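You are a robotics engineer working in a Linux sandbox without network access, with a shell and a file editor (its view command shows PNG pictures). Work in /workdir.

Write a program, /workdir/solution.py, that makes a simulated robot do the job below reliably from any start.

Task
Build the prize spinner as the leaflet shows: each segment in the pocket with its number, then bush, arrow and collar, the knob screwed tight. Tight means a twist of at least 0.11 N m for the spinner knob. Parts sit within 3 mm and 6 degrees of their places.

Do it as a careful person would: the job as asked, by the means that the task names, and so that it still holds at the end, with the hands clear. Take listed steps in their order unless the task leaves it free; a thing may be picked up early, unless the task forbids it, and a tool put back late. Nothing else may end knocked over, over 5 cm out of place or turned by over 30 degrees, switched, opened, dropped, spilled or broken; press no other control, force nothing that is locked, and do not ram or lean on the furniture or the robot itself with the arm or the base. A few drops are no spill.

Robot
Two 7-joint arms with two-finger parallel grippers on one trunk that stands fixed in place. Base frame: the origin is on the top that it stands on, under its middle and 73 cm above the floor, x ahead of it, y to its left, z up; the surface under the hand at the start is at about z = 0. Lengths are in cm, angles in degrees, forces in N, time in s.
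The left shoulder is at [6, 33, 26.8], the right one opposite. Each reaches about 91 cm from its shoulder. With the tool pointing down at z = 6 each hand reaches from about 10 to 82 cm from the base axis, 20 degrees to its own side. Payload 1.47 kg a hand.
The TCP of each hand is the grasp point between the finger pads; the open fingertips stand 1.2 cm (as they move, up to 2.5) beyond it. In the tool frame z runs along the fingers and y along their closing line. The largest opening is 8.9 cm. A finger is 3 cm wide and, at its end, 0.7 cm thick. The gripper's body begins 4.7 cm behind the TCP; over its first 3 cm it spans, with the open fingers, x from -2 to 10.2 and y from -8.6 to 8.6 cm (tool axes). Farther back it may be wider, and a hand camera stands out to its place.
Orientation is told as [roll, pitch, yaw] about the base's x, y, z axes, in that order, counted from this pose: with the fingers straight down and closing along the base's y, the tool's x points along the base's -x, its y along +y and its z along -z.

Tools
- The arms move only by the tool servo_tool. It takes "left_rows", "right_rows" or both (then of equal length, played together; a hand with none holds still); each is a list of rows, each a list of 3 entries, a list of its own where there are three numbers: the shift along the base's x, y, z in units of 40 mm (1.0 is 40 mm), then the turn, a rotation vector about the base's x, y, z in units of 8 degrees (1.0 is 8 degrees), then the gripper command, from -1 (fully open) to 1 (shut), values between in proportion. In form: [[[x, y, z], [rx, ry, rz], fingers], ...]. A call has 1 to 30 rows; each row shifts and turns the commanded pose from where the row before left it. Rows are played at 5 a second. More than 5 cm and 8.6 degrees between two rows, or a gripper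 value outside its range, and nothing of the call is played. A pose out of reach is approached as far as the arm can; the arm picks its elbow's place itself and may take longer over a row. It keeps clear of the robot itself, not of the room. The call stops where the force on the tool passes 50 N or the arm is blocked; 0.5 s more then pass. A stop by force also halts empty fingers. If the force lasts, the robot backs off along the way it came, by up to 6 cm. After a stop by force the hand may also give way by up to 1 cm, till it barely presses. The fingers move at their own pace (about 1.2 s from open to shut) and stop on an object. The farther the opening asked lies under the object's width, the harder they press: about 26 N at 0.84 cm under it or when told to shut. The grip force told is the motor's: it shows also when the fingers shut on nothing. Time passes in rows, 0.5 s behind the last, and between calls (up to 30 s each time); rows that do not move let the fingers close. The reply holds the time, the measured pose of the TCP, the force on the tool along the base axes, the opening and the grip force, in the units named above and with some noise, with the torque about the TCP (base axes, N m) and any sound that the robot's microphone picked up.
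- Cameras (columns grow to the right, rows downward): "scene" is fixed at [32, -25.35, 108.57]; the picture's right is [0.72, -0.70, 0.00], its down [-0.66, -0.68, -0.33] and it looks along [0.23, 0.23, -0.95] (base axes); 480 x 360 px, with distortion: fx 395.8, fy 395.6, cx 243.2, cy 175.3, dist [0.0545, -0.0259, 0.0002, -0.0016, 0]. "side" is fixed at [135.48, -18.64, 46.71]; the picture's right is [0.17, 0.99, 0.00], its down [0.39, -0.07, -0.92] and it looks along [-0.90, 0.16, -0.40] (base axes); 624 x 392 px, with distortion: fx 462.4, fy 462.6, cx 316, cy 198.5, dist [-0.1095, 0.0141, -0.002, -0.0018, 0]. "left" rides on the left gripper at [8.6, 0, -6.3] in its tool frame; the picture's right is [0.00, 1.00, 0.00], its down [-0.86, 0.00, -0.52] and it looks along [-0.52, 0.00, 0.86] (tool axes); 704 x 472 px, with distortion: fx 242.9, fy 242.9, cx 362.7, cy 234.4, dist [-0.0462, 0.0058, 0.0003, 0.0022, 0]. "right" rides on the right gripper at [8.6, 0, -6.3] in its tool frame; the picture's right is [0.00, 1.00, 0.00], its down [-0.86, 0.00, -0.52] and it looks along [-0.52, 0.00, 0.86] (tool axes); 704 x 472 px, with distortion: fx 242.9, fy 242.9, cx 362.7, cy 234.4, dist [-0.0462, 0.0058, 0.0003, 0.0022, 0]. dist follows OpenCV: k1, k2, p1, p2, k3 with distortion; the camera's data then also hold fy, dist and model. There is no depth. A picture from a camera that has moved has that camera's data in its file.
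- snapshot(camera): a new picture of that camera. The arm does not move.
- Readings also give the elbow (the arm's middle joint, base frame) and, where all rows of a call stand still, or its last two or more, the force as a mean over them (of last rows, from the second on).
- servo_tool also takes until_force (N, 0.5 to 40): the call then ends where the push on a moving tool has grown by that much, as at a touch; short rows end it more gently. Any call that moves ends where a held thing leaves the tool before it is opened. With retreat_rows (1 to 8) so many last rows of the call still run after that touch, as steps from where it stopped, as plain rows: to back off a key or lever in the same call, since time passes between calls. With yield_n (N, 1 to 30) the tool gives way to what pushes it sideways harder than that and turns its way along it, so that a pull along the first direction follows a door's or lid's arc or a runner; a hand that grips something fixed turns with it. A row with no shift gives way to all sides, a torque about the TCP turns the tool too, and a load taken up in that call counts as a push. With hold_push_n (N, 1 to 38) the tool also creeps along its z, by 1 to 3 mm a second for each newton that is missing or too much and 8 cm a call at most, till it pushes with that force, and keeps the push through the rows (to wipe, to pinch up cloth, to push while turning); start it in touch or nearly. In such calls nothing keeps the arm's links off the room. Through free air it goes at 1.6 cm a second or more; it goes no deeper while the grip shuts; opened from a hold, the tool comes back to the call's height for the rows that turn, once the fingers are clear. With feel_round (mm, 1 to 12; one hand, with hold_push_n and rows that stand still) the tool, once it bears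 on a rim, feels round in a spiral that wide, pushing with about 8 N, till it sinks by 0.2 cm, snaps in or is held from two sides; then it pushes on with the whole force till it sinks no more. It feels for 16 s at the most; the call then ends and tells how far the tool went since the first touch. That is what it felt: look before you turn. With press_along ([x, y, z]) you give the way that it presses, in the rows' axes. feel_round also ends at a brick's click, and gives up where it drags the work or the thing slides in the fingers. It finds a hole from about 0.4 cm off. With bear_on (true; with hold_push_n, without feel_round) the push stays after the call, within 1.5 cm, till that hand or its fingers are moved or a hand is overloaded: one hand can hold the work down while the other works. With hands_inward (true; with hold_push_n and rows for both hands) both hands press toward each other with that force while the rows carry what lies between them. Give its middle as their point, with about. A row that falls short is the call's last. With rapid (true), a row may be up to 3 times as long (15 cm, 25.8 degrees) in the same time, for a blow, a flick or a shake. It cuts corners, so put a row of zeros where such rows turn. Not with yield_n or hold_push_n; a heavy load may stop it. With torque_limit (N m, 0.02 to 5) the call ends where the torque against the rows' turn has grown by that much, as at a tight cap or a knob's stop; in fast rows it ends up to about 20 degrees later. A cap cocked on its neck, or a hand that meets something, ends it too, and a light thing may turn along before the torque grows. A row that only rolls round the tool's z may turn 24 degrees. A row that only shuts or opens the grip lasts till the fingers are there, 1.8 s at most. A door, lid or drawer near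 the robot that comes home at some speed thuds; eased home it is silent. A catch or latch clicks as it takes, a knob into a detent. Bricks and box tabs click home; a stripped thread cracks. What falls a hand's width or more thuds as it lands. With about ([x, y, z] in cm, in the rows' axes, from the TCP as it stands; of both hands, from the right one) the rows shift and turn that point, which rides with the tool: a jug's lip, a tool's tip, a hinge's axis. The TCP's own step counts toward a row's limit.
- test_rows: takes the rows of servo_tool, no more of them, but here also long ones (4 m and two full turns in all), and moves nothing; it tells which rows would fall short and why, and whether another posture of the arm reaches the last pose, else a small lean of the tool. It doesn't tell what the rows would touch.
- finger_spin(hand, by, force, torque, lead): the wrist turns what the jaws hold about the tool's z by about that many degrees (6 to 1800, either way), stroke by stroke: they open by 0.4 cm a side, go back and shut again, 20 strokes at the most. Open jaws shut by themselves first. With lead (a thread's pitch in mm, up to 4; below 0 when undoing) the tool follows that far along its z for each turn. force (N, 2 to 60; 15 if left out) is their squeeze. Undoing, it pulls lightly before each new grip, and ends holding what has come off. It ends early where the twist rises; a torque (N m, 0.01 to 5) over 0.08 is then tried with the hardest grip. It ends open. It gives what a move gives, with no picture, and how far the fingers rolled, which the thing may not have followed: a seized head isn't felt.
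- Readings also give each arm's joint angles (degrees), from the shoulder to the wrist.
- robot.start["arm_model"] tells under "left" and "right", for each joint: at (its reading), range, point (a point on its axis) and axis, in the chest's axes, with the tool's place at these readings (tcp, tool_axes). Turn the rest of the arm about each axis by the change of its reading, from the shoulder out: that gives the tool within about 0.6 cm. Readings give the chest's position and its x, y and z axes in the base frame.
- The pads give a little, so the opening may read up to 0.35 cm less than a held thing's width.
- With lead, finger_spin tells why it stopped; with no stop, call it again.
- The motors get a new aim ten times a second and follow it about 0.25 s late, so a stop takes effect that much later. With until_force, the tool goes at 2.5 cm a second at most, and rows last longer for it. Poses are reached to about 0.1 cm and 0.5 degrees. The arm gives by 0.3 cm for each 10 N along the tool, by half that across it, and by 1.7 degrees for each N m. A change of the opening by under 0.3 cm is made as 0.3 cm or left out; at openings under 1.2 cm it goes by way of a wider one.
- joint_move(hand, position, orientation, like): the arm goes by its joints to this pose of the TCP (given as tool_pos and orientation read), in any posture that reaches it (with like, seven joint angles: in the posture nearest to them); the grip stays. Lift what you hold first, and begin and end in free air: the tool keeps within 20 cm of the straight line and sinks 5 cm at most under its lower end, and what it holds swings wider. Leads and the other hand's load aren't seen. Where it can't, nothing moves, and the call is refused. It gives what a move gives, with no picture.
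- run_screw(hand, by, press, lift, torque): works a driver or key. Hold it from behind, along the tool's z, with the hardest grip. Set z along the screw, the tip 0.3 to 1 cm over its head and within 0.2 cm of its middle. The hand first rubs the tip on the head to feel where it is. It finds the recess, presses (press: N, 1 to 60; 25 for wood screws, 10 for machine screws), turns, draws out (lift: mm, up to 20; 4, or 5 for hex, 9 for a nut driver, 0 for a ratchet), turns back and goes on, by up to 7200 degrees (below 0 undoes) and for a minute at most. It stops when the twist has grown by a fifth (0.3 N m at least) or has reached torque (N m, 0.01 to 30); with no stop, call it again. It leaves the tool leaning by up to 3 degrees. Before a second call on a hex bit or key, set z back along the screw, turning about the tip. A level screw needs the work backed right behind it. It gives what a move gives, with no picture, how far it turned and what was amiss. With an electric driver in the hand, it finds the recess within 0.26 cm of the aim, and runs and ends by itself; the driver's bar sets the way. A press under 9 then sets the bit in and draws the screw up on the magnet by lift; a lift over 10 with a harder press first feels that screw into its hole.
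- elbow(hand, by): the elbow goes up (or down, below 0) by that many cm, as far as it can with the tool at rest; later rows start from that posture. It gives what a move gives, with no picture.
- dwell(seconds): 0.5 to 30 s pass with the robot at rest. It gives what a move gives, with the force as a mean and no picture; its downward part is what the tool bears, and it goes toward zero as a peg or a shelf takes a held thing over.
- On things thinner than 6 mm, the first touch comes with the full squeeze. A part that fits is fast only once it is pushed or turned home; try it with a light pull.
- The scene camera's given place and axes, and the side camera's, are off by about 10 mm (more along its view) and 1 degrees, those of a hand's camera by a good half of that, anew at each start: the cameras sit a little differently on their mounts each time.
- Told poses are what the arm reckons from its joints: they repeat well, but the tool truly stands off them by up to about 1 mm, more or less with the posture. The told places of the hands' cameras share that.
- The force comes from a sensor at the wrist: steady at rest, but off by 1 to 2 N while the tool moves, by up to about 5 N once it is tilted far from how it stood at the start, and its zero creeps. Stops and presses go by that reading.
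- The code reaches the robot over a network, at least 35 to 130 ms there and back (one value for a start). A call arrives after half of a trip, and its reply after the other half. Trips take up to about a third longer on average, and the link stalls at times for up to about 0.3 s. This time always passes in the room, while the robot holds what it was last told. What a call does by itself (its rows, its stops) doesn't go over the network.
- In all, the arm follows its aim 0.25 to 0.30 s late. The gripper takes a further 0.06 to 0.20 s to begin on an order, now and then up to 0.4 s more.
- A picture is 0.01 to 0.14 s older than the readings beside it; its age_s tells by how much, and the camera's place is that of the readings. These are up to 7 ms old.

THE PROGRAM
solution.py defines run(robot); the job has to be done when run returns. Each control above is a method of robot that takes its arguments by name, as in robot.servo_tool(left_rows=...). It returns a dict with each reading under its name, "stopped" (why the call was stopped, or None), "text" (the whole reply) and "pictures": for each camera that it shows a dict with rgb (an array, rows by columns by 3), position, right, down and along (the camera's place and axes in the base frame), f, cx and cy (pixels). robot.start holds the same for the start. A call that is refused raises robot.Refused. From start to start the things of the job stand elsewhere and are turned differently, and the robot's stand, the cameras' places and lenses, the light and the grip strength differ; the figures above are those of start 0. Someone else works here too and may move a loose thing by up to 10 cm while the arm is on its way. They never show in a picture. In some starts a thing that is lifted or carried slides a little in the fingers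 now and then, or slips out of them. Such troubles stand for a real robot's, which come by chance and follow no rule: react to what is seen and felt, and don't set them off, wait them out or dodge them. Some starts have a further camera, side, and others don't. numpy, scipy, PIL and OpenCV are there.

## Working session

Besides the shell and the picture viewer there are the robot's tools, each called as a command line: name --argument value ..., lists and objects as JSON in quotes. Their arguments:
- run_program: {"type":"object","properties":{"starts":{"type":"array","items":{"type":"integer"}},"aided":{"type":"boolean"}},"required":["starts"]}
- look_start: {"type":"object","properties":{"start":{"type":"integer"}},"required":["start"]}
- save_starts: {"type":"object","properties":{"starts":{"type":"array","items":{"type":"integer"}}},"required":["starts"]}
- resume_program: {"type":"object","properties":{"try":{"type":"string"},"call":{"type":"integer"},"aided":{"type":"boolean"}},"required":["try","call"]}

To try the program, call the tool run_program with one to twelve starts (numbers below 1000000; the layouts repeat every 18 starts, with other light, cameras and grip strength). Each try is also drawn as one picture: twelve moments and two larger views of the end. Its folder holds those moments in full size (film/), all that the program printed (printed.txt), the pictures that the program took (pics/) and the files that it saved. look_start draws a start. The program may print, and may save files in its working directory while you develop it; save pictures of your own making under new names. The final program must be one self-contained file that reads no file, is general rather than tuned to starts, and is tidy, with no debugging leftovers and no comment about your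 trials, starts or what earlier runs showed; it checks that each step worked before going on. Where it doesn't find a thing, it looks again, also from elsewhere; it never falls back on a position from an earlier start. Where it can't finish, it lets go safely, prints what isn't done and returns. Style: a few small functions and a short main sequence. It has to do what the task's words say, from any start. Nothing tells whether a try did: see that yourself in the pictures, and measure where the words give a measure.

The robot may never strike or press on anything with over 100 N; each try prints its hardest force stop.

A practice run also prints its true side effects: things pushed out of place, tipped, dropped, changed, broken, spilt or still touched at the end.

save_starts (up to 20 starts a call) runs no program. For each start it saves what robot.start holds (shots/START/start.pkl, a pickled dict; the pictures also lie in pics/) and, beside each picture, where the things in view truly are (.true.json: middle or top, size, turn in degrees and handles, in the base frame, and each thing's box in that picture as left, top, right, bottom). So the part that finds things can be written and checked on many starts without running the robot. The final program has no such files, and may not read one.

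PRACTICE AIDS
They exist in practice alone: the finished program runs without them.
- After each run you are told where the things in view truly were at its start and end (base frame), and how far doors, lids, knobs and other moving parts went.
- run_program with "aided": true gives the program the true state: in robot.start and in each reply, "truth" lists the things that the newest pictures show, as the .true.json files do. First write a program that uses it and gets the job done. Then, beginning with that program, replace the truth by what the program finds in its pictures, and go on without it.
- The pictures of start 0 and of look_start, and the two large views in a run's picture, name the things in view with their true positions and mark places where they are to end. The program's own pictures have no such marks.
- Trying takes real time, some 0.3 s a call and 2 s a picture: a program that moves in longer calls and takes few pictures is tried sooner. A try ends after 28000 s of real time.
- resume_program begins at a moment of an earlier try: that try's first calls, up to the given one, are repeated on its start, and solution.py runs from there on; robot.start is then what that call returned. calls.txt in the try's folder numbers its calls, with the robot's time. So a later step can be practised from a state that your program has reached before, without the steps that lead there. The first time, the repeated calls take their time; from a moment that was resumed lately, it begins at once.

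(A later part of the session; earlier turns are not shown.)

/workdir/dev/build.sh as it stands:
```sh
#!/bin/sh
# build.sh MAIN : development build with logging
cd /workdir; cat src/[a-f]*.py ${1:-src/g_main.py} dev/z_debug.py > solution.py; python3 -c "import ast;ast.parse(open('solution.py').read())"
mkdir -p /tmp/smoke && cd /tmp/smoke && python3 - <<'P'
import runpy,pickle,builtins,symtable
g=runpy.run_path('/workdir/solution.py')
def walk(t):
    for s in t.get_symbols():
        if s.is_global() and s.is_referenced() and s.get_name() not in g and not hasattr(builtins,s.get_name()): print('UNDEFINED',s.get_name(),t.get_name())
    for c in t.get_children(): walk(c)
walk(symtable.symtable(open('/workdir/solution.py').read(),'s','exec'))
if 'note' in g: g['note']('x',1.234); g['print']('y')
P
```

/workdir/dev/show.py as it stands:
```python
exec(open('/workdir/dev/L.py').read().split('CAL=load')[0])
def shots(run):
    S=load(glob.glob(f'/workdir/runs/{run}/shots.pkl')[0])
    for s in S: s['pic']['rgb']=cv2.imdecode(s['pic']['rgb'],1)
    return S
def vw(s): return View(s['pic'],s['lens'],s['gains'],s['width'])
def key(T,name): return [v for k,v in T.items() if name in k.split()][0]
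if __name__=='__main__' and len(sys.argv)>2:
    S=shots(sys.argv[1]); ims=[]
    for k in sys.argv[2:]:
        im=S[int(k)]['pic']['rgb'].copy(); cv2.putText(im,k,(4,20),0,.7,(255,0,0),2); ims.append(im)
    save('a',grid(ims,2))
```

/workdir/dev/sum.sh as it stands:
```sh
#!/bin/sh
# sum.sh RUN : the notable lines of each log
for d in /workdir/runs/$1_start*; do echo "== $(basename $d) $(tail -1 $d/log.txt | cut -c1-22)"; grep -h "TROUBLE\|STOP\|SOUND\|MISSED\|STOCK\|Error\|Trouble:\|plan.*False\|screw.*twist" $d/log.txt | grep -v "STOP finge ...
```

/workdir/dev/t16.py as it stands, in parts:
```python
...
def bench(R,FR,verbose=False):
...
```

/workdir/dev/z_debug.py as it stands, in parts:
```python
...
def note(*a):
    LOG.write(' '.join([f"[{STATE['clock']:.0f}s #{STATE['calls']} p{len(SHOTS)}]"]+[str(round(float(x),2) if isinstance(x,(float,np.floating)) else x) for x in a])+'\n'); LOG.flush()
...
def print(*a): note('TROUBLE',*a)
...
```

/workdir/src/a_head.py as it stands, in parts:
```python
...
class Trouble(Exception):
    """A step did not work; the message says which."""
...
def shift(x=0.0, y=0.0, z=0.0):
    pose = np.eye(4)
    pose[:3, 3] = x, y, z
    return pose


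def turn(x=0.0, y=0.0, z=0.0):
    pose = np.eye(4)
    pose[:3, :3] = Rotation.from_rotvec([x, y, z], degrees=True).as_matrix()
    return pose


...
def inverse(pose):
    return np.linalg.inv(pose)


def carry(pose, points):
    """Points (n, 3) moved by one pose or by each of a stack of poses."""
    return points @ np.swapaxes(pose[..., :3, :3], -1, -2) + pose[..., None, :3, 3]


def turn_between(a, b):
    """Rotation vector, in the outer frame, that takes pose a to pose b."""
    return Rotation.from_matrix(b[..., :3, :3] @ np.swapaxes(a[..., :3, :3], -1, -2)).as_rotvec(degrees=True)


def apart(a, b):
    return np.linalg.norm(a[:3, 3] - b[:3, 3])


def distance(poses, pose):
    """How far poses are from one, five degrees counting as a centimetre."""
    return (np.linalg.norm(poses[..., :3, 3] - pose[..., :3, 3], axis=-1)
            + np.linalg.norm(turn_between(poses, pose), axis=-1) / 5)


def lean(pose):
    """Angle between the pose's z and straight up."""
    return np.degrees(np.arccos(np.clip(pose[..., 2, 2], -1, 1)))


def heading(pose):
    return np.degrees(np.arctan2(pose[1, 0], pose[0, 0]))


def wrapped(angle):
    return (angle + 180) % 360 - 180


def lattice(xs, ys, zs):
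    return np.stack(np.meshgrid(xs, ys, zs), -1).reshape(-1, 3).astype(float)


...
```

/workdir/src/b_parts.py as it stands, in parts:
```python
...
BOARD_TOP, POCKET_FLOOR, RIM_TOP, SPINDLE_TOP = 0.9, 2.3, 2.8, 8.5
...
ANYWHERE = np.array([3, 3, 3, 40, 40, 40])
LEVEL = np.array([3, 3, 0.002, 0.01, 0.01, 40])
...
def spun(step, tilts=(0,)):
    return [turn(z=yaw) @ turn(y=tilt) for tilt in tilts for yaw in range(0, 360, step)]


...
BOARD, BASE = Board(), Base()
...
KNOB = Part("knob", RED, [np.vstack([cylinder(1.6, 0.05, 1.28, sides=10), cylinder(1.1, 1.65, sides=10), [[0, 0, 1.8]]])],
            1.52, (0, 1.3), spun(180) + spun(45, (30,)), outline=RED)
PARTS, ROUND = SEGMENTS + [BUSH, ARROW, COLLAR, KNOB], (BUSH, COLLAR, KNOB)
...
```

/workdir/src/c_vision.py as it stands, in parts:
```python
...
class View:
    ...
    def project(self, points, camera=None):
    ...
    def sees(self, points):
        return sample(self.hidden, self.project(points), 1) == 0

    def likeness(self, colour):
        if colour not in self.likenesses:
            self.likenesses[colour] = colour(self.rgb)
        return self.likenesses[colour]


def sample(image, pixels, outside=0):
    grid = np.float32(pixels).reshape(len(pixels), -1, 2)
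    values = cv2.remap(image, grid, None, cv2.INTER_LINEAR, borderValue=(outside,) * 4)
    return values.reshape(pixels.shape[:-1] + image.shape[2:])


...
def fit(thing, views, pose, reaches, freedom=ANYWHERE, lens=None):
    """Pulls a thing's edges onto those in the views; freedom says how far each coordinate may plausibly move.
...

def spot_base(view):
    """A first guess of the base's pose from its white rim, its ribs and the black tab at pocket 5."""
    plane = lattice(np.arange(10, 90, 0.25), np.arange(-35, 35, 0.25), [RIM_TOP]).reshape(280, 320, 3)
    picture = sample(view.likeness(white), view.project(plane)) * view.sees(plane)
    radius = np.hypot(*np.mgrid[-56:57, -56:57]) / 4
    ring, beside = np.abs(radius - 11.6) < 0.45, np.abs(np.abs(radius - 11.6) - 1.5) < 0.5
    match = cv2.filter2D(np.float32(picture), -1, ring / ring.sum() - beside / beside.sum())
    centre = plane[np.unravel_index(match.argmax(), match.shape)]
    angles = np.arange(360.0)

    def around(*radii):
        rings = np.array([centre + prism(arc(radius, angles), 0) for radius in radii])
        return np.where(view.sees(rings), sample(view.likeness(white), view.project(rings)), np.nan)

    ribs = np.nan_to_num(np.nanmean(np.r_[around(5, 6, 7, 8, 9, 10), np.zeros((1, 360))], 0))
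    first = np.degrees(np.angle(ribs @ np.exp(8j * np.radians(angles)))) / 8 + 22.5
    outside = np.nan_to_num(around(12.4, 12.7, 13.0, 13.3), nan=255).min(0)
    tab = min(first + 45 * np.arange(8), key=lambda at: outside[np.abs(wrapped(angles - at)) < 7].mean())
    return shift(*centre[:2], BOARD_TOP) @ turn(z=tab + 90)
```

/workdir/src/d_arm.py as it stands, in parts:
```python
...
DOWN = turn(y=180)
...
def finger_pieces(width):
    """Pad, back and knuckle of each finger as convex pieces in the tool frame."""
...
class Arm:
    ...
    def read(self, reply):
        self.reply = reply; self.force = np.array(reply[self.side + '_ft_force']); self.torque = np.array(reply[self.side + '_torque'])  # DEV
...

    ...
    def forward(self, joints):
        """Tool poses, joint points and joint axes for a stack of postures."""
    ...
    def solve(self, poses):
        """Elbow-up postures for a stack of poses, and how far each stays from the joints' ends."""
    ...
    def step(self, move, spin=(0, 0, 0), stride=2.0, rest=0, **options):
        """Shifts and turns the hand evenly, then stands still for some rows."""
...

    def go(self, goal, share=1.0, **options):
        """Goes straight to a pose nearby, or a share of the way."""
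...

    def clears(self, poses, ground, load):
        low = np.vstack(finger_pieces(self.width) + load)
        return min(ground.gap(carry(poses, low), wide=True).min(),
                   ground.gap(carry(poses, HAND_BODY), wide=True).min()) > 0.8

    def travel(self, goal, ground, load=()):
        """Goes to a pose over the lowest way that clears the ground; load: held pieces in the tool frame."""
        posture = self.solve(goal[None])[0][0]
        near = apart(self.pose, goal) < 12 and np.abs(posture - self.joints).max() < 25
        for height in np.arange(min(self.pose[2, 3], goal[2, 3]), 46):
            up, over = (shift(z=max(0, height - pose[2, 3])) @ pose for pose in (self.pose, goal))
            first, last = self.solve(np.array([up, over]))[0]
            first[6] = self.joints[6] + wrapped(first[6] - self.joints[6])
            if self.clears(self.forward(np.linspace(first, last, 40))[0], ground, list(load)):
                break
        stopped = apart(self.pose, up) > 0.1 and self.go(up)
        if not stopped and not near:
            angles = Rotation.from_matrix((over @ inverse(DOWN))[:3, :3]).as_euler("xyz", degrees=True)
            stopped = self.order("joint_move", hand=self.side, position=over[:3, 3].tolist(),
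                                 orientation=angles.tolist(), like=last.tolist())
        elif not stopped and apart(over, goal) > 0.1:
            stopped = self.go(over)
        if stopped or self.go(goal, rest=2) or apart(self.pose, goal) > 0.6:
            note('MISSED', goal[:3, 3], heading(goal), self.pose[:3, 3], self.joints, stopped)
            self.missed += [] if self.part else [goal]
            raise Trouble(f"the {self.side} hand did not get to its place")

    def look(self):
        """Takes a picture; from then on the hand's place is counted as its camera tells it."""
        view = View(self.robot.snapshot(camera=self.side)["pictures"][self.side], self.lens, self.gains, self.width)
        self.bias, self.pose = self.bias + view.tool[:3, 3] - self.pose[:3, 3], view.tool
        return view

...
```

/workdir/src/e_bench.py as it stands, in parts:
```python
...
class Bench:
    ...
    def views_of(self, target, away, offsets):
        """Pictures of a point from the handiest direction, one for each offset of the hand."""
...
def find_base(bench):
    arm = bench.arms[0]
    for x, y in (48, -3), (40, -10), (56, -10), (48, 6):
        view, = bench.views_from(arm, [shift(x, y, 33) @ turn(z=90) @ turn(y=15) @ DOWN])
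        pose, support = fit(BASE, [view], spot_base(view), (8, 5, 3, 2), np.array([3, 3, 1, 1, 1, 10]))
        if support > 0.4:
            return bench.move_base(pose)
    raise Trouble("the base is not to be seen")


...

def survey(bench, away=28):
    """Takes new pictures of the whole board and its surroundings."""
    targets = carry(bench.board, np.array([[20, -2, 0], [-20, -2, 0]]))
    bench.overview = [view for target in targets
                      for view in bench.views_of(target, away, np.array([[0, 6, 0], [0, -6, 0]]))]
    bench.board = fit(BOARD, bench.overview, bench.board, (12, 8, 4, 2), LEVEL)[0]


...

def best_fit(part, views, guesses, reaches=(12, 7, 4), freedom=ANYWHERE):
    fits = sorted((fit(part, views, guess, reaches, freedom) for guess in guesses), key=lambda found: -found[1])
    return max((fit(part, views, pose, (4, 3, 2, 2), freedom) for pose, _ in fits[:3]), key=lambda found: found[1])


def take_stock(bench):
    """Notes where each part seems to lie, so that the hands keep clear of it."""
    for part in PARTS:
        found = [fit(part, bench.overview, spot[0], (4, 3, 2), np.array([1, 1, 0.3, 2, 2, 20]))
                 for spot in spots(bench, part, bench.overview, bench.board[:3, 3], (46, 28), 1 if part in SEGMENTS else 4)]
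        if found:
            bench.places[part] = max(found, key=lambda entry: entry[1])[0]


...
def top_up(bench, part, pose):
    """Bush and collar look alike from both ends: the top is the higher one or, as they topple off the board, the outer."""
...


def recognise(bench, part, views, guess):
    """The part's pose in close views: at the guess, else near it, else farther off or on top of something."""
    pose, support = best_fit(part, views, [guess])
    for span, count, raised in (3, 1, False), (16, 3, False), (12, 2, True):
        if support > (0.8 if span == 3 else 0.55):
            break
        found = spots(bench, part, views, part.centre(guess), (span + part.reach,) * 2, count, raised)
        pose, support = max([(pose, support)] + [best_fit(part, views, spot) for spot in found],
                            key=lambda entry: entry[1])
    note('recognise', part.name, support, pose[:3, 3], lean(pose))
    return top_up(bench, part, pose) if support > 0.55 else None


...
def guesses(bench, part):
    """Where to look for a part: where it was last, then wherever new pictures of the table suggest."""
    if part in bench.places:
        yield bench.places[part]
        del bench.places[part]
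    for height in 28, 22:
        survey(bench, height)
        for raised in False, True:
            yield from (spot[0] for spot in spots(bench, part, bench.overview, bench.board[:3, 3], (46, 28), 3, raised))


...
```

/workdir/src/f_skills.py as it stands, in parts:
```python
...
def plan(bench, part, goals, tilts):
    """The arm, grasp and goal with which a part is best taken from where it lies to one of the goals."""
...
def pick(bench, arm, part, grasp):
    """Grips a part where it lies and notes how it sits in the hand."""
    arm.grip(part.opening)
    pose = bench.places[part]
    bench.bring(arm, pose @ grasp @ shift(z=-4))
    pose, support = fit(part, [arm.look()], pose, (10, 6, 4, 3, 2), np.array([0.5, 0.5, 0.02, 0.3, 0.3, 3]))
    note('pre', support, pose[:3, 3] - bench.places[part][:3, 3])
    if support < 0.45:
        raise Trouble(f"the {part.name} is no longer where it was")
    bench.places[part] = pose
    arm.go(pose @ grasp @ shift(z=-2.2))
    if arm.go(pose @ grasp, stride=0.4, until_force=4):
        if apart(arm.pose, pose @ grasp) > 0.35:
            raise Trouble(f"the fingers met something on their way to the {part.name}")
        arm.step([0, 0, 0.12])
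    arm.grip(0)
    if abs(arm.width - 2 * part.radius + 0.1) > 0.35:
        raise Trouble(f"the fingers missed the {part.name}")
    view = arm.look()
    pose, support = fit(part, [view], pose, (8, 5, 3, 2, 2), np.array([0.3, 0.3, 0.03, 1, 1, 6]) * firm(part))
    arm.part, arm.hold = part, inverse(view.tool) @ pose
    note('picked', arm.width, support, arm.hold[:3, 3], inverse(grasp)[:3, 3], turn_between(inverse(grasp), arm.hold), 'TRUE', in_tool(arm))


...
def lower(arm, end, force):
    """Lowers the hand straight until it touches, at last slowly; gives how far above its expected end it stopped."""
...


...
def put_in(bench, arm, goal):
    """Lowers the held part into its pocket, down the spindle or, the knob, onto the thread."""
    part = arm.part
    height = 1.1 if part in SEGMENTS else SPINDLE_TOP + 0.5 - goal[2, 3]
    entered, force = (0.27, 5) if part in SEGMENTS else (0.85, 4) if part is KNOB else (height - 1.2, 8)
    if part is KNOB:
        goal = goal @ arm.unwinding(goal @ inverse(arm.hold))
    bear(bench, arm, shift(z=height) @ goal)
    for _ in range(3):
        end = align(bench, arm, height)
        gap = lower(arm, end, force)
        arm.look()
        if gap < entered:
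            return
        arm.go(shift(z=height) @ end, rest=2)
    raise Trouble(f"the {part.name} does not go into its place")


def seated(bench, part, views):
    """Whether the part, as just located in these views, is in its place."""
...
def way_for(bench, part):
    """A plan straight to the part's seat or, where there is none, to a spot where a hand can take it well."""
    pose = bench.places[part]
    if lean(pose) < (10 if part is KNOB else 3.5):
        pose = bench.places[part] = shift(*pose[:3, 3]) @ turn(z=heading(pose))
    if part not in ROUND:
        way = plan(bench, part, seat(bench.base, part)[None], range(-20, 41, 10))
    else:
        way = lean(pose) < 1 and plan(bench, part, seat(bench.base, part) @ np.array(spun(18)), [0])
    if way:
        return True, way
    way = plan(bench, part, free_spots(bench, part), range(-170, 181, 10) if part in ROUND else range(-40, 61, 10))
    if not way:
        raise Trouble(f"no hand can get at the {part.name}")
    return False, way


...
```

```bash
cd /workdir && grep -n "recognise bush" -A200 runs/014_start36/log.txt | grep -v "base 0\|miss" | cut -c1-175 | head -64
```

```text
122:[413s #310 p90] recognise bush 0.91 [11.24 -7.15  0.9 ] 91.2
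123-[413s #310 p90] plan bush right False tilt 110 [-1.4   1.92  0.87] [25.12 -1.92  1.99] 90.0
124-[419s #314 p91] pre 0.78 [0.1  0.01 0.  ]
125-[423s #318 p92] picked 2.04 0.76 [-1.72 -0.    2.03] [-1.63 -0.    1.93] [0.17 0.03 0.27] TRUE ([-0.6, 0.1, 2.3], 90)
126-[430s #322 p92] lower -0.01 [ 0.5  0.1 -0.4] [-0.02  0.09  0.02] False
127-[432s #323 p92] lower -0.15 [0.5 0.  0.6] [0.   0.1  0.02] True
128:[443s #333 p95] recognise bush 0.86 [25.15 -1.93  1.82] 90.02
129-[443s #333 p95] plan bush right False tilt 80 [-1.76  1.28  1.48] [37.15 -7.9   1.44] 30.0
130-[449s #337 p96] pre 0.8 [ 0.04  0.01 -0.01]
131-[454s #341 p97] picked 2.04 0.67 [-1.14  0.03  2.4 ] [-1.08 -0.    2.4 ] [-0.17  0.07 -1.06] TRUE ([0.0, -0.0, 2.1], 90)
132-[461s #345 p97] lower 0.04 [ 0.4  0.6 -0.5] [-0.07  0.08  0.09] False
133-[462s #346 p97] lower -0.17 [ 0.2 -0.1  0.8] [-0.05  0.08  0.08] True
134:[476s #356 p100] recognise bush 0.83 [37.16 -8.03  0.86] 1.07
135-[476s #356 p100] plan bush right True tilt 0 [0.   0.   2.81] [47.97  4.21  2.9 ] 0.0
136-[480s #359 p101] pre 0.8 [-0.01  0.03 -0.  ]
137-[484s #363 p102] picked 2.2 0.74 [0.04 0.   2.75] [-0.    0.    2.81] [-0.32  0.15  0.06] TRUE ([0.0, -0.0, 1.6], 0)
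138-[490s #367 p103] align 0.69 0.69 hold change [-0.03  0.    0.04] [-0.    0.    0.01] TRUE ([0.0, -0.0, 1.6], 0)
141-[492s #369 p104] align 0.68 0.68 hold change [-0.03  0.    0.02] [-0.    0.   -0.01] TRUE ([0.1, -0.0, 1.6], 0)
144-[493s #371 p105] align 0.67 0.67 hold change [-0.02  0.01  0.02] [-0.    0.    0.08] TRUE ([0.0, 0.0, 1.6], 0)
147-[497s #372 p105] lower 4.35 [-0.1  0.  -0.4] [-0.03  0.05 -0.01] True
148-[499s #373 p105] lower 4.28 [-0.2 -0.1 -0.6] [-0.03  0.04  0.  ] True
149:[510s #383 p109] recognise bush 0.7 [47.92  4.23  2.73] 0.99
150:[517s #389 p112] recognise bush 0.9 [47.95  4.24  2.82] 0.62
152-[517s #389 p112] seated [-0.06 -0.06 -0.09] [  -0.8    -0.18 -117.88]
153-[524s #396 p115] recognise arrow 0.84 [ 74.2  -13.4    0.77] 8.15
154-[524s #396 p115] plan arrow right True tilt 0 [ 0.  -0.   2.7] [48.01  4.3   5.1 ] 0.0
155-[529s #400 p116] pre 0.85 [-0.02  0.   -0.01]
156-[534s #404 p117] picked 2.4 0.88 [-0.06  0.02  2.7 ] [-0.  -0.   2.7] [-0.43 -0.14  0.29] TRUE ([1.2, 0.0, 2.0], 8)
157-[539s #408 p118] align 0.88 0.88 hold change [ 0.01 -0.01 -0.01] [0.28 0.17 0.05] TRUE ([1.2, -0.0, 2.0], 0)
160-[544s #409 p118] lower 0.06 [-0.1  0.   0.3] [0. 0. 0.] False
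161-[546s #410 p118] lower -0.09 [-0.7 -0.4  4. ] [-0.08  0.13  0.01] False
162-[558s #421 p122] recognise arrow 0.82 [48.05  4.29  5.09] 0.29
164-[558s #421 p122] seated [ 0.03 -0.02 -0.04] [-0.14 -0.28  0.01]
165-[567s #428 p125] recognise collar 0.81 [ 25.05 -12.62   0.85] 4.88
166-[567s #428 p125] plan collar right False tilt 10 [-0.39  0.28  2.93] [29.13 -7.57  0.88] 0.0
167-[572s #432 p126] pre 0.89 [-0.03  0.01 -0.  ]
168-[576s #436 p127] picked 2.0 0.67 [-1.01  0.02  2.85] [-0.99  0.    2.81] [-0.33 -0.12  1.09] TRUE ([-1.0, -0.0, 2.3], 1)
169-[580s #439 p127] lower 0.0 [ 0.   0.3 -0.4] [-0.04  0.02  0.  ] False
170-[582s #440 p127] lower -0.03 [-0.3  0.3  0.6] [-0.06 -0.01 -0.01] True
171-[592s #449 p130] recognise collar 0.84 [29.21 -7.58  0.79] 3.69
172-[592s #449 p130] plan collar right False tilt 0 [ 0.53 -0.73  2.81] [29.16 -7.56  0.88] 0.0
173-[596s #452 p131] pre 0.91 [0.01 0.01 0.  ]
174-[601s #456 p132] picked 1.92 0.76 [0.84 0.02 2.81] [0.9  0.   2.81] [-0.44 -0.05 -1.17] TRUE ([1.0, 0.0, 2.2], 0)
175-[607s #460 p132] lower 0.04 [-0.1  0.5 -0.1] [-0.07  0.    0.  ] False
176-[608s #461 p132] lower -0.09 [0.  0.5 0.6] [-0.1   0.03 -0.01] True
177-[620s #471 p135] recognise collar 0.74 [29.14 -7.48  0.8 ] 4.1
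178-[620s #471 p135] plan collar right False tilt 0 [-0.49 -0.35  2.81] [29.22 -7.54  0.88] 0.0
179-[624s #474 p136] pre 0.81 [-0.03 -0.01 -0.  ]
180-[628s #478 p137] picked 1.96 0.66 [ 0.6  -0.01  2.83] [0.6  0.   2.81] [-0.08 -0.07 -0.45] TRUE ([0.6, 0.0, 2.2], 1)
181-[632s #481 p137] lower 0.04 [ 0.1  0.6 -0.2] [-0.1   0.01  0.  ] False
182-[634s #482 p137] lower -0.1 [-0.4  0.3  0.5] [-0.08 -0.04  0.  ] True
183-[644s #491 p140] recognise collar 0.75 [29.29 -7.56  0.75] 5.22
184-[644s #491 p140] TROUBLE no hand can get at the collar; trying again
185-[661s #501 p144] recognise collar 0.85 [29.41 -7.5   0.81] 2.95
186-[661s #501 p144] plan collar right True tilt 0 [0.   0.   2.81] [48.06  4.17  6.5 ] 0.0
187-[668s #505 p145] pre 0.83 [-0.09  0.01  0.  ]
188-[672s #509 p146] picked 1.96 0.65 [-0.03  0.02  2.67] [-0.    0.    2.81] [-0.39  0.03 -0.57] TRUE ([0.1, 0.0, 2.1], 0)
189-[677s #513 p147] align 0.74 0.74 hold change [-0. -0.  0.] [-0.    0.01 -0.05] TRUE ([0.0, 0.0, 2.0], 0)
192-[678s #515 p148] align 0.74 0.74 hold change [-0.01 -0.    0.01] [-0.    0.01 -0.04] TRUE ([-0.0, 0.0, 2.0], 0)
195-[682s #516 p148] lower 0.05 [0.1 0.3 0. ] [-0.06  0.02 -0.02] False
196-[684s #517 p148] lower -0.15 [-0.2 -0.2  2.3] [-0.01  0.02 -0.01] False
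197-[694s #527 p152] recognise collar 0.91 [48.02  4.33  6.43] 0.14
199-[694s #527 p152] seated [ 0.05 -0.   -0.09] [  0.26   0.14 -18.61]
200-[704s #534 p155] recognise knob 0.87 [19.29 -8.7   0.86] 2.93
```

```bash
cd /workdir && python3 dev/show.py 014_start51 13 14 82 87
```

```text
(no output)
```

View /workdir/v/a.png

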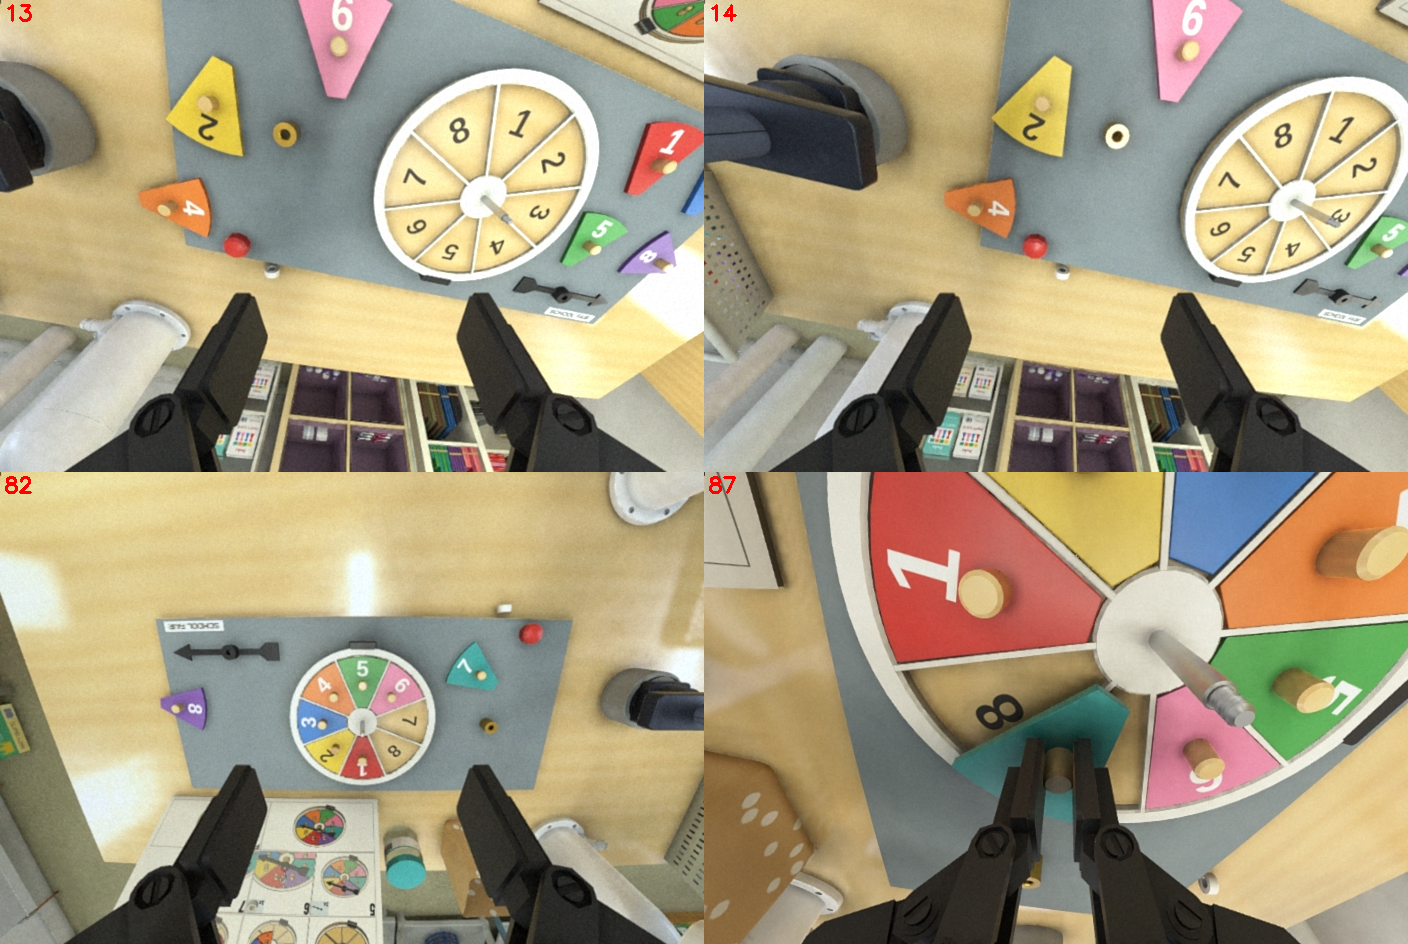

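```bash
cd /workdir && python3 - <<'E'
p='src/c_vision.py'; s=open(p).read()
a=s.index("def spot_base(")
s=s[:a]+'''def best_fit(thing, views, guesses, reaches=(12, 7, 4), freedom=ANYWHERE):
    fits = sorted((fit(thing, views, guess, reaches, freedom) for guess in guesses), key=lambda found: -found[1])
    return max((fit(thing, views, pose, (4, 3, 2, 2), freedom) for pose, _ in fits[:3]), key=lambda found: found[1])


def spot_base(view):
    """The base's pose and its support: the place from its white rim, the turn from its ribs and the tab at pocket 5."""
    plane = lattice(np.arange(10, 90, 0.25), np.arange(-35, 35, 0.25), [RIM_TOP]).reshape(280, 320, 3)
    picture = sample(view.likeness(white), view.project(plane)) * view.sees(plane)
    radius = np.hypot(*np.mgrid[-56:57, -56:57]) / 4
    ring, beside = np.abs(radius - 11.6) < 0.45, np.abs(np.abs(radius - 11.6) - 1.5) < 0.5
    match = cv2.filter2D(np.float32(picture), -1, ring / ring.sum() - beside / beside.sum())
    centre = shift(*plane[np.unravel_index(match.argmax(), match.shape)][:2], BOARD_TOP)
    pose, support = best_fit(BASE, [view], centre @ np.array(spun(9)[:5]), (8, 5, 3), np.array([3, 3, 1, 1, 1, 10]))
    tab = lattice(np.linspace(-1.4, 1.4, 7), [-12.4, -12.7, -13, -13.3], [RIM_TOP - BOARD_TOP])
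    ways = pose @ np.array(spun(45))
    shades = np.where(view.sees(carry(ways, tab)), sample(view.likeness(white), view.project(carry(ways, tab))), 255)
    return ways[shades.reshape(8, 4, 7).min(1).mean(1).argmin()], support

'''
open(p,'w').write(s)

p='src/e_bench.py'; s=open(p).read()
a=s.index("def best_fit("); b=s.index("def take_stock(")
s=s[:a]+s[b:]
s=s.replace('''        pose, support = fit(BASE, [view], spot_base(view), (8, 5, 3, 2), np.array([3, 3, 1, 1, 1, 10]))
        if support > 0.4:
''','''        pose, support = spot_base(view)
        note('find_base', support, pose[:3, 3], heading(pose))
        if support > 0.55:
''')
s=s.replace('''def survey(bench, away=28):
    """Takes new pictures of the whole board and its surroundings."""
    targets = carry(bench.board, np.array([[20, -2, 0], [-20, -2, 0]]))
    bench.overview = [view for target in targets
                      for view in bench.views_of(target, away, np.array([[0, 6, 0], [0, -6, 0]]))]
''','''def survey(bench, away=30):
    """Takes new pictures of the whole board and its surroundings."""
    targets = carry(bench.board, np.array([[24, 8, 0], [-24, 9, 0], [-24, -10, 0], [24, -10, 0]]))
    bench.overview = [bench.views_of(target, away, np.zeros((1, 3)))[0] for target in targets]
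''').replace("for height in 28, 22:","for height in 30, 22:")
s=s.replace('''def recognise(''','''def levelled(part, views, pose):
    """The pose of a part that stands flat on the board or the table, refined with that knowledge."""
    for floor in BOARD_TOP, 0:
        if lean(pose) < (12 if part in ROUND else 3.5) and abs(pose[2, 3] - floor) < 0.25:
            return fit(part, views, shift(*pose[:2, 3], floor) @ turn(z=heading(pose)), (3, 2, 2), LEVEL)[0]
    return pose


def recognise(''')
s=s.replace("return top_up(bench, part, pose) if","return levelled(part, views, top_up(bench, part, pose)) if")
open(p,'w').write(s)

p='src/f_skills.py'; s=open(p).read()
s=s.replace('''    pose = bench.places[part]
    if lean(pose) < (10 if part is KNOB else 3.5):
        pose = bench.places[part] = shift(*pose[:3, 3]) @ turn(z=heading(pose))
    if part not in ROUND:''','''    if part not in ROUND:''').replace("way = lean(pose) < 1 and plan(","way = lean(bench.places[part]) < 1 and plan(")
s=s.replace('''        gap = lower(arm, end, force)
        arm.look()
        if gap < entered:
            return
''','''        gap = lower(arm, end, force)
        arm.look()  # DEV
        if part.bore and 0.4 < gap < entered:
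            stopped = arm.step([0, 0, 0], rest=2, hold_push_n=5, feel_round=2, press_along=[0, 0, -1])
            note('FEEL', stopped, arm.pose[:3, 3] - end[:3, 3], arm.reply['text'][-330:].replace('\\n', '; '))
        if gap < entered:
            return
''')
open(p,'w').write(s)

p='src/d_arm.py'; s=open(p).read()
a=s.index("    def travel("); b=s.index("    def look(")
s=s[:a]+'''    def travel(self, goal, ground, load=()):
        """Goes to a pose over the lowest way that clears the ground; load: held pieces in the tool frame."""
        for height in np.arange(min(self.pose[2, 3], goal[2, 3]), 46):
            up, over = (shift(z=max(0, height - pose[2, 3])) @ pose for pose in (self.pose, goal))
            first, last = self.solve(np.array([up, over]))[0]
            first[6] = self.joints[6] + wrapped(first[6] - self.joints[6])
            if self.clears(np.vstack([self.forward(np.linspace(first, last, 40))[0], between(up, over, 40)]), ground, load):
                break
        stopped = apart(self.pose, up) > 0.1 and self.go(up)
        if not stopped and (apart(up, over) > 12 or np.abs(last - first).max() > 25):
            angles = Rotation.from_matrix((over @ inverse(DOWN))[:3, :3]).as_euler("xyz", degrees=True)
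            with suppress(self.robot.Refused):
                stopped = self.read(self.robot.joint_move(hand=self.side, position=over[:3, 3].tolist(),
                                                          orientation=angles.tolist(), like=last.tolist()))["stopped"]
        if not stopped and distance(self.pose, over) > 1 and apart(over, goal) > 0.1:
            stopped = self.go(over)
        if stopped or self.go(goal, rest=2) or apart(self.pose, goal) > 0.6:
            note('MISSED', goal[:3, 3], heading(goal), self.pose[:3, 3], self.joints, stopped)
            self.missed += [] if self.part else [goal]
            raise Trouble(f"the {self.side} hand did not get to its place")

'''+s[b:]
s=s.replace("finger_pieces(self.width) + load)","finger_pieces(self.width) + list(load))")
open(p,'w').write(s)

p='src/a_head.py'; s=open(p).read()
s=s.replace('''def apart(''','''def between(a, b, count):
    """Poses along the straight way from a to b."""
    return np.array([shift(*a[:3, 3] + share * (b - a)[:3, 3]) @ turn(*share * turn_between(a, b)) @ shift(*-a[:3, 3]) @ a
                     for share in np.linspace(0, 1, count)])


def apart(''')
open(p,'w').write(s)
E
cat > dev/t17.py <<'E'
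exec(open('/workdir/dev/show.py').read().split("if __name__")[0])
for run,ks in (('014_start51',(0,82,88,94)),('014_start36',(0,140)),('012_start0',(0,)),('012_start1',(0,)),('012_start11',(0,)),('012_start15',(0,))):
    S=shots(run)
    for k in ks:
        t0=time.time(); p,s=spot_base(vw(S[k])); print(run,k,round(s,2),p[:3,3],round(heading(p),1),round(time.time()-t0,2))
E
python3 dev/t17.py; dev/build.sh
```

```text
014_start51 0 0.9 [48.28  4.17  1.12] -0.2 0.15
014_start51 82 0.89 [47.99  4.35  1.03] 0.0 0.13
014_start51 88 0.88 [47.98  4.34  1.03] 0.0 0.13
014_start51 94 0.89 [47.98  4.32  1.06] 0.0 0.13
014_start36 0 0.84 [48.37  4.26  0.57] 0.5 0.14
014_start36 140 0.85 [48.06  4.18  1.04] 0.0 0.12
012_start0 0 0.89 [48.09  4.18  1.13] -0.2 0.12
012_start1 0 0.88 [48.91  4.56  1.17] 0.1 0.11
012_start11 0 0.92 [48.62  3.83  1.06] -0.4 0.11
012_start15 0 0.83 [47.81  3.87  1.4 ] -0.2 0.12
UNDEFINED x top
UNDEFINED z top
UNDEFINED tilt top
```

```bash
cd /workdir && sed -i 's/        if support > 0.55:\n            return bench.move_base/X/' src/e_bench.py && python3 - <<'E'
p='/workdir/src/e_bench.py'; s=open(p).read()
s=s.replace("        if support > 0.55:\n            return bench.move_base","        if support > 0.6:\n            return bench.move_base")
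open(p,'w').write(s)
E
sed -i "s/if s.is_global() and/if t.get_name()!='top' and s.is_global() and/" dev/build.sh; sed -i 's/\\|screw.\*twist/\\|FEEL\\|screw.*twist/' dev/sum.sh; dev/build.sh
```

```text
(no output)
```

run_program --starts '[51,37,40,49]' --aided true

```text
start 51: the program ran to its end; ended at 932 s after 585 calls; force stops 1, the hardest at 56 N; side effects: none; picture: runs/015_start51/film.png
truly, at the start (base frame, cm): red spinner segment middle [66.5, 13.5, 2.0], turned 6.0 degrees; yellow spinner segment middle [18.5, 5.8, 2.0], turned 167.0 degrees; blue spinner segment middle [77.0, 13.5, 2.0], turned 4.0 degrees; orange spinner segment middle [13.7, -6.4, 2.0], turned -86.0 degrees; green spinner segment middle [66.5, 2.0, 2.0], turned -5.0 degrees; pink spinner segment middle [29.5, 13.5, 2.0], turned 8.0 degrees; teal spinner segment middle [14.4, 18.1, 2.0], turned -82.0 degrees; purple spinner segment middle [79.7, 2.1, 2.0], turned 81.0 degrees; spinner bush middle [26.1, 5.2, 2.0], turned 89.0 degrees; spinner arrow middle [70.7, -7.2, 1.6], turned 0.0 degrees; spinner collar middle [25.8, -14.0, 0.9], turned -174.0 degrees; spinner knob middle [21.2, -10.3, 1.8], turned -2.0 degrees; favour jar lid middle [40.0, 31.5, 8.1], turned 180.0 degrees; favour jar middle [40.0, 31.5, 4.3], turned -180.0 degrees; kraft party bag middle [24.0, 31.5, 5.9]; prize spinner base middle [48.0, 3.8, 4.7], turned 0.0 degrees
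truly, at the end (base frame, cm): red spinner segment middle [48.3, 11.2, 3.4], turned -1.0 degrees; yellow spinner segment middle [53.0, 9.1, 3.4], turned -46.0 degrees; blue spinner segment middle [54.9, 4.3, 3.4], turned -91.0 degrees; orange spinner segment middle [52.8, -0.5, 3.4], turned -136.0 degrees; green spinner segment middle [48.0, -2.4, 3.4], turned 179.0 degrees; pink spinner segment middle [43.2, -0.3, 3.4], turned 134.0 degrees; teal spinner segment middle [41.3, 4.6, 3.4], turned 89.0 degrees; purple spinner segment middle [43.4, 9.3, 3.4], turned 44.0 degrees; spinner bush middle [48.1, 4.4, 4.0], turned 88.0 degrees; spinner arrow middle [49.3, 4.4, 5.8], turned -1.0 degrees; spinner collar middle [48.1, 4.4, 7.0], turned -20.0 degrees; spinner knob middle [48.1, 4.4, 8.5], turned 39.0 degrees; favour jar lid middle [40.0, 31.5, 8.1], turned 180.0 degrees; kraft party bag middle [24.0, 31.5, 5.9]; favour jar middle [40.0, 31.5, 4.3], turned -180.0 degrees

start 37: the program ran to its end; ended at 374 s after 312 calls; force stops 0; side effects: wk segment teal is still touched; picture: runs/015_start37/film.png
truly, at the start (base frame, cm): red spinner segment middle [66.5, 13.6, 2.0], turned 6.0 degrees; yellow spinner segment middle [29.5, 2.0, 2.0], turned -8.0 degrees; blue spinner segment middle [77.0, 13.6, 2.0], turned 4.0 degrees; orange spinner segment middle [19.0, 2.0, 2.0], turned 7.0 degrees; green spinner segment middle [66.5, 2.1, 2.0], turned -5.0 degrees; pink spinner segment middle [29.5, 13.5, 2.0], turned 8.0 degrees; teal spinner segment middle [15.9, 19.4, 2.0], turned -69.0 degrees; purple spinner segment middle [81.7, 1.5, 2.0], turned 77.0 degrees; spinner bush middle [23.7, -15.3, 1.0], turned -172.0 degrees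; spinner arrow middle [70.7, -7.2, 1.6], turned 0.0 degrees; spinner collar middle [17.4, 10.2, 1.4], turned 92.0 degrees; spinner knob middle [13.4, -8.4, 1.6], turned 25.0 degrees; favour jar lid middle [40.0, 31.5, 8.1], turned -180.0 degrees; prize spinner base middle [48.0, 3.8, 4.7], turned 0.0 degrees; spinner kit board middle [48.0, 3.3, 0.5], turned 0.0 degrees; favour jar middle [40.0, 31.5, 4.3], turned -180.0 degrees
truly, at the end (base frame, cm): red spinner segment middle [48.0, 11.1, 3.4], turned 0.0 degrees; yellow spinner segment middle [52.8, 9.1, 3.4], turned -45.0 degrees; blue spinner segment middle [54.7, 4.3, 3.4], turned -90.0 degrees; orange spinner segment middle [52.7, -0.4, 3.4], turned -135.0 degrees; green spinner segment middle [48.0, -2.4, 3.4], turned -180.0 degrees; pink spinner segment middle [43.2, -0.4, 3.4], turned 135.0 degrees; teal spinner segment middle [27.4, -34.0, 37.7], turned -173.0 degrees; purple spinner segment middle [81.7, 1.5, 2.0], turned 77.0 degrees; spinner bush middle [23.7, -15.3, 1.0], turned -172.0 degrees; spinner arrow middle [70.7, -7.2, 1.6], turned 0.0 degrees; spinner collar middle [17.4, 10.2, 1.4], turned 92.0 degrees; spinner knob middle [13.4, -8.4, 1.6], turned 25.0 degrees; favour jar lid middle [40.0, 31.5, 8.1], turned -180.0 degrees; kraft party bag middle [24.0, 31.5, 5.9]; favour jar middle [40.0, 31.5, 4.3], turned -180.0 degrees

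start 40: the program ran to its end; ended at 824 s after 531 calls; force stops 0; side effects: none; picture: runs/015_start40/film.png
truly, at the start (base frame, cm): red spinner segment middle [66.5, 13.6, 2.0], turned 6.0 degrees; yellow spinner segment middle [29.5, 2.0, 2.0], turned -8.0 degrees; blue spinner segment middle [77.1, 15.4, 2.0], turned 83.0 degrees; orange spinner segment middle [14.4, 3.1, 2.0], turned -149.0 degrees; green spinner segment middle [66.5, 2.1, 2.0], turned -5.0 degrees; pink spinner segment middle [29.5, 13.5, 2.0], turned 8.0 degrees; teal spinner segment middle [17.1, 16.2, 2.0], turned -57.0 degrees; purple spinner segment middle [78.4, 2.2, 2.0], turned 117.0 degrees; spinner bush middle [22.0, -10.8, 2.0], turned 117.0 degrees; spinner arrow middle [79.0, -12.0, 1.6], turned -26.0 degrees; spinner collar middle [17.2, -12.5, 1.4], turned 164.0 degrees; spinner knob middle [13.2, -6.7, 1.5], turned -142.0 degrees; favour jar lid middle [40.0, 31.5, 8.1], turned -180.0 degrees; prize spinner base middle [48.0, 3.8, 4.7], turned 0.0 degrees; spinner kit board middle [48.0, 3.3, 0.5], turned 0.0 degrees; kraft party bag middle [24.0, 31.5, 5.9]
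truly, at the end (base frame, cm): red spinner segment middle [48.0, 11.1, 3.4], turned -2.0 degrees; yellow spinner segment middle [52.7, 8.9, 3.4], turned -47.0 degrees; blue spinner segment middle [54.6, 4.0, 3.4], turned -92.0 degrees; orange spinner segment middle [52.4, -0.7, 3.4], turned -138.0 degrees; green spinner segment middle [47.5, -2.6, 3.4], turned 179.0 degrees; pink spinner segment middle [42.8, -0.3, 3.4], turned 133.0 degrees; teal spinner segment middle [41.0, 4.6, 3.4], turned 88.0 degrees; purple spinner segment middle [43.2, 9.3, 3.4], turned 43.0 degrees; spinner bush middle [47.8, 4.3, 4.0], turned 130.0 degrees; spinner arrow middle [48.9, 4.3, 5.8], turned -2.0 degrees; spinner collar middle [47.8, 4.2, 7.0], turned -173.0 degrees; spinner knob middle [47.8, 4.3, 8.5], turned 145.0 degrees; favour jar lid middle [40.0, 31.5, 8.1], turned -180.0 degrees; kraft party bag middle [24.0, 31.5, 5.9]; favour jar middle [40.0, 31.5, 4.3], turned -180.0 degrees
truly, parts that move: second chair seat turns from 0 (shut) to 360 (open) degrees: 0 at the start, 0 to 0 on the way, 0 at the end

start 49: the program ran to its end; ended at 502 s after 374 calls; force stops 12, the hardest at 50 N; side effects: wk bush is still touched; picture: runs/015_start49/film.png
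truly, at the start (base frame, cm): red spinner segment middle [66.5, 13.6, 2.0], turned 6.0 degrees; yellow spinner segment middle [29.5, 2.0, 2.0], turned -8.0 degrees; blue spinner segment middle [82.2, 11.9, 2.0], turned 91.0 degrees; orange spinner segment middle [14.9, 4.1, 2.0], turned 3.0 degrees; green spinner segment middle [66.5, 2.1, 2.0], turned -5.0 degrees; pink spinner segment middle [29.5, 13.5, 2.0], turned 8.0 degrees; teal spinner segment middle [14.6, 20.6, 1.8], turned -130.0 degrees; purple spinner segment middle [77.0, 2.1, 2.0], turned 3.0 degrees; spinner bush middle [27.2, -15.2, 1.0], turned -8.0 degrees; spinner arrow middle [70.7, -7.2, 1.6], turned 0.0 degrees; spinner collar middle [15.2, -11.5, 1.4], turned -128.0 degrees; spinner knob middle [21.4, -8.0, 1.8], turned -80.0 degrees; favour jar lid middle [40.0, 31.5, 8.1], turned -180.0 degrees; kraft party bag middle [24.0, 31.5, 5.9]; favour jar middle [40.0, 31.5, 4.3], turned -180.0 degrees; prize spinner base middle [48.0, 3.8, 4.7], turned 0.0 degrees
truly, at the end (base frame, cm): red spinner segment middle [48.0, 11.1, 3.4], turned -1.0 degrees; yellow spinner segment middle [52.7, 9.1, 3.4], turned -45.0 degrees; blue spinner segment middle [54.8, 4.3, 3.4], turned -90.0 degrees; orange spinner segment middle [52.8, -0.5, 3.4], turned -135.0 degrees; green spinner segment middle [48.0, -2.5, 3.4], turned 180.0 degrees; pink spinner segment middle [43.2, -0.5, 3.4], turned 135.0 degrees; teal spinner segment middle [41.3, 4.3, 3.4], turned 90.0 degrees; purple spinner segment middle [43.2, 9.1, 3.4], turned 45.0 degrees; spinner bush middle [28.0, -32.9, 37.7], turned 167.0 degrees; spinner arrow middle [70.7, -7.2, 1.6], turned 0.0 degrees; spinner collar middle [15.2, -11.5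, 1.4], turned -128.0 degrees; spinner knob middle [20.6, -8.0, 1.8], turned -82.0 degrees; favour jar lid middle [40.0, 31.5, 8.1], turned -180.0 degrees; kraft party bag middle [24.0, 31.5, 5.9]; favour jar middle [40.0, 31.5, 4.3], turned -180.0 degrees
truly, parts that move: car drawer slides from 0 (shut) to 375 (open) mm: 0 at the start, 0 to 0 on the way, 0 at the end; second chair seat turns from 0 (shut) to 360 (open) degrees: 0 at the start, 0 to 0 on the way, 0 at the end
```

```bash
cd /workdir && dev/sum.sh 015 200 20
```

```text
== 015_start37 [374s #312 p76] end [(
[342s #271 p76] MISSED [41.02  5.04  7.11] -53.28 [35.53  8.1  13.44] [  26.8   84.3   98.8   67.3  -88.2  142.2 -175.4] None
[342s #271 p76] TROUBLE the right hand did not get to its place; trying again
[345s #275 p76] MISSED [66.92  9.61  5.61] 96.58 [40.76  8.13 14.45] [  43.4   80.1   92.    20.4  -89.1  140.7 -176.3] None
[345s #275 p76] TROUBLE the right hand did not get to its place; trying again
[347s #278 p76] MISSED [66.92  9.61  5.61] 96.58 [40.92  8.04 14.37] [  40.7   80.4   93.3   23.6  -87.5  140.5 -172.7] None
[347s #278 p76] TROUBLE the right hand did not get to its place; trying again
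[349s #281 p76] MISSED [66.92  9.61  5.61] 96.58 [41.16  7.85 14.34] [  41.8   80.2   92.7   20.7  -87.5  140.2 -172.7] None
[349s #281 p76] TROUBLE the right hand did not get to its place; trying again
[351s #284 p76] MISSED [66.92  9.61  5.61] 96.58 [41.39  7.64 14.37] [  42.5   80.    91.7   18.3  -86.6  139.9 -172.2] None
[351s #284 p76] TROUBLE the right hand did not get to its place; trying again
[352s #287 p76] MISSED [66.92  9.61  5.61] 96.58 [41.56  7.56 14.38] [  41.6   80.    91.9   18.8  -85.7  139.7 -170.3] None
[352s #287 p76] TROUBLE the right hand did not get to its place; trying again
[354s #290 p76] MISSED [66.92  9.61  5.61] 96.58 [42.26  7.43 14.44] [  40.4   78.1   79.6   18.3  -71.9  136.2 -167.6] None
[354s #290 p76] TROUBLE the right hand did not get to its place; trying again
[356s #293 p76] MISSED [66.92  9.61  5.61] 96.58 [42.33  7.39 14.38] [  39.2   78.    79.6   19.7  -70.6  135.8 -165.9] None
[356s #293 p76] TROUBLE the right hand did not get to its place; trying again
[358s #296 p76] MISSED [66.92  9.61  5.61] 96.58 [42.55  7.33 14.34] [  38.7   77.7   77.3   19.8  -67.6  135.  -164.5] None
[358s #296 p76] TROUBLE the right hand did not get to its place; trying again
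[360s #299 p76] MISSED [66.92  9.61  5.61] 96.58 [42.73  7.25 14.33] [  38.2   77.7   77.3   19.6  -66.9  134.7 -163.1] None
[360s #299 p76] TROUBLE the right hand did not get to its place; trying again
== 015_start40 [824s #531 p155] end [
[578s #457 p137] plan knob right False tilt 40 [-0.49  0.    3.1 ] [31.12 -1.66  0.84] 0.0
[807s #518 p152] screw fingers rolled: 681.0; strokes: 6; stopped: the twist at the wrist rose to the torque asked for [47.89  4.23 10.26] [  -2.9   21.    39.5  117.4  -17.7   47.8 -107.6] ([47.8, 4.
== 015_start49 [502s #374 p96] end [(
[332s #249 p72] plan teal segment left False tilt 40 [ 0.71 -0.23  3.68] [27.06  2.14  0.9 ] 0.0
[440s #334 p94] plan bush right False tilt 80 [-2.27  0.    1.5 ] [37.07 -7.65  1.45] 30.0
[461s #346 p96] MISSED [37.69 -8.72  4.87] 121.27 [35.95 -9.93  6.19] [ 88.2  74.5 -87.1 129.6  88.6 123.7 175.3] None
[461s #346 p96] TROUBLE the right hand did not get to its place; trying again
[469s #349 p96] STOP servo_tool stopped in row 4 (right hand): the force on the tool passed its limit at 50 N (the readings are from after the stop); the commanded pose is now the measured one
[469s #349 p96] MISSED [34.78 -7.65  3.38] 4.84 [34.8  -7.86  5.92] [  58.4   24.6   17.4  154.5 -105.1   86.6  174.3] None
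[469s #349 p96] TROUBLE the right hand did not get to its place; trying again
[471s #351 p96] STOP servo_tool stopped in row 3 (right hand): the force on the tool passed its limit at 50 N (the readings are from after the stop); the commanded pose is now the measured one
[471s #351 p96] MISSED [34.78 -7.65  3.38] 4.84 [34.82 -7.87  5.85] [  53.8   25.2   21.6  154.6 -106.    88.2  173.9] None
[471s #351 p96] TROUBLE the right hand did not get to its place; trying again
[473s #353 p96] STOP servo_tool stopped in row 4 (right hand): the force on the tool passed its limit at 50 N (the readings are from after the stop); the commanded pose is now the measured one
[473s #353 p96] MISSED [34.78 -7.65  3.38] 4.84 [35.01 -7.58  4.65] [  42.9   29.4   30.5  153.5 -109.2   92.1  173.9] None
[473s #353 p96] TROUBLE the right hand did not get to its place; trying again
[475s #355 p96] STOP servo_tool stopped in row 4 (right hand): the force on the tool passed its limit at 50 N (the readings are from after the stop); the commanded pose is now the measured one
[475s #355 p96] MISSED [34.78 -7.65  3.38] 4.84 [35.39 -7.64  4.72] [  38.1   30.3   33.9  154.3 -111.9   94.   173.5] None
[475s #355 p96] TROUBLE the right hand did not get to its place; trying again
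[478s #357 p96] STOP servo_tool stopped in row 4 (right hand): the force on the tool passed its limit at 50 N (the readings are from after the stop); the commanded pose is now the measured one
[478s #357 p96] MISSED [34.78 -7.65  3.38] 4.84 [35.17 -7.62  4.7 ] [  38.5   30.9   34.2  153.9 -111.    94.8  173.4] None
[478s #357 p96] TROUBLE the right hand did not get to its place; trying again
[480s #359 p96] STOP servo_tool stopped in row 4 (right hand): the force on the tool passed its limit at 50 N (the readings are from after the stop); the commanded pose is now the measured one
== 015_start51 [932s #585 p171] end [
[80s #52 p15] STOCK wrong collar [25.8, -14.0, 0.9] [ 71.63 -11.22   0.21]
[373s #280 p80] MISSED [41.42  4.36  7.06] -17.96 [31.9   9.16 11.53] [  17.5   90.2  104.9   87.3  -88.4  134.2 -175.4] None
[373s #280 p80] TROUBLE the right hand did not get to its place; trying again
[376s #281 p80] STOP joint_move stopped (right hand): the force on the tool passed its limit at 56 N (the readings are from after the stop); the commanded pose is now the measured one
[376s #281 p80] MISSED [29.28 -3.99  5.55] 132.13 [10.35 -3.36  3.49] [  25.3   13.1   45.3  142.6    8.6   53.4 -153.1] stopped (right hand): the force on the tool passed its limit at 56 N (the readi
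[376s #281 p80] TROUBLE the right hand did not get to its place; trying again
[635s #479 p142] plan collar left False tilt 70 [0.58 1.77 2.14] [37.07 -7.56  1.23] 20.0
[917s #574 p168] screw fingers rolled: 669.0; strokes: 6; stopped: the twist at the wrist rose to the torque asked for [48.22  4.27 10.31] [   3.    19.1   32.9  118.1  -14.2   46.1 -107.8] ([48.1, 4.
```

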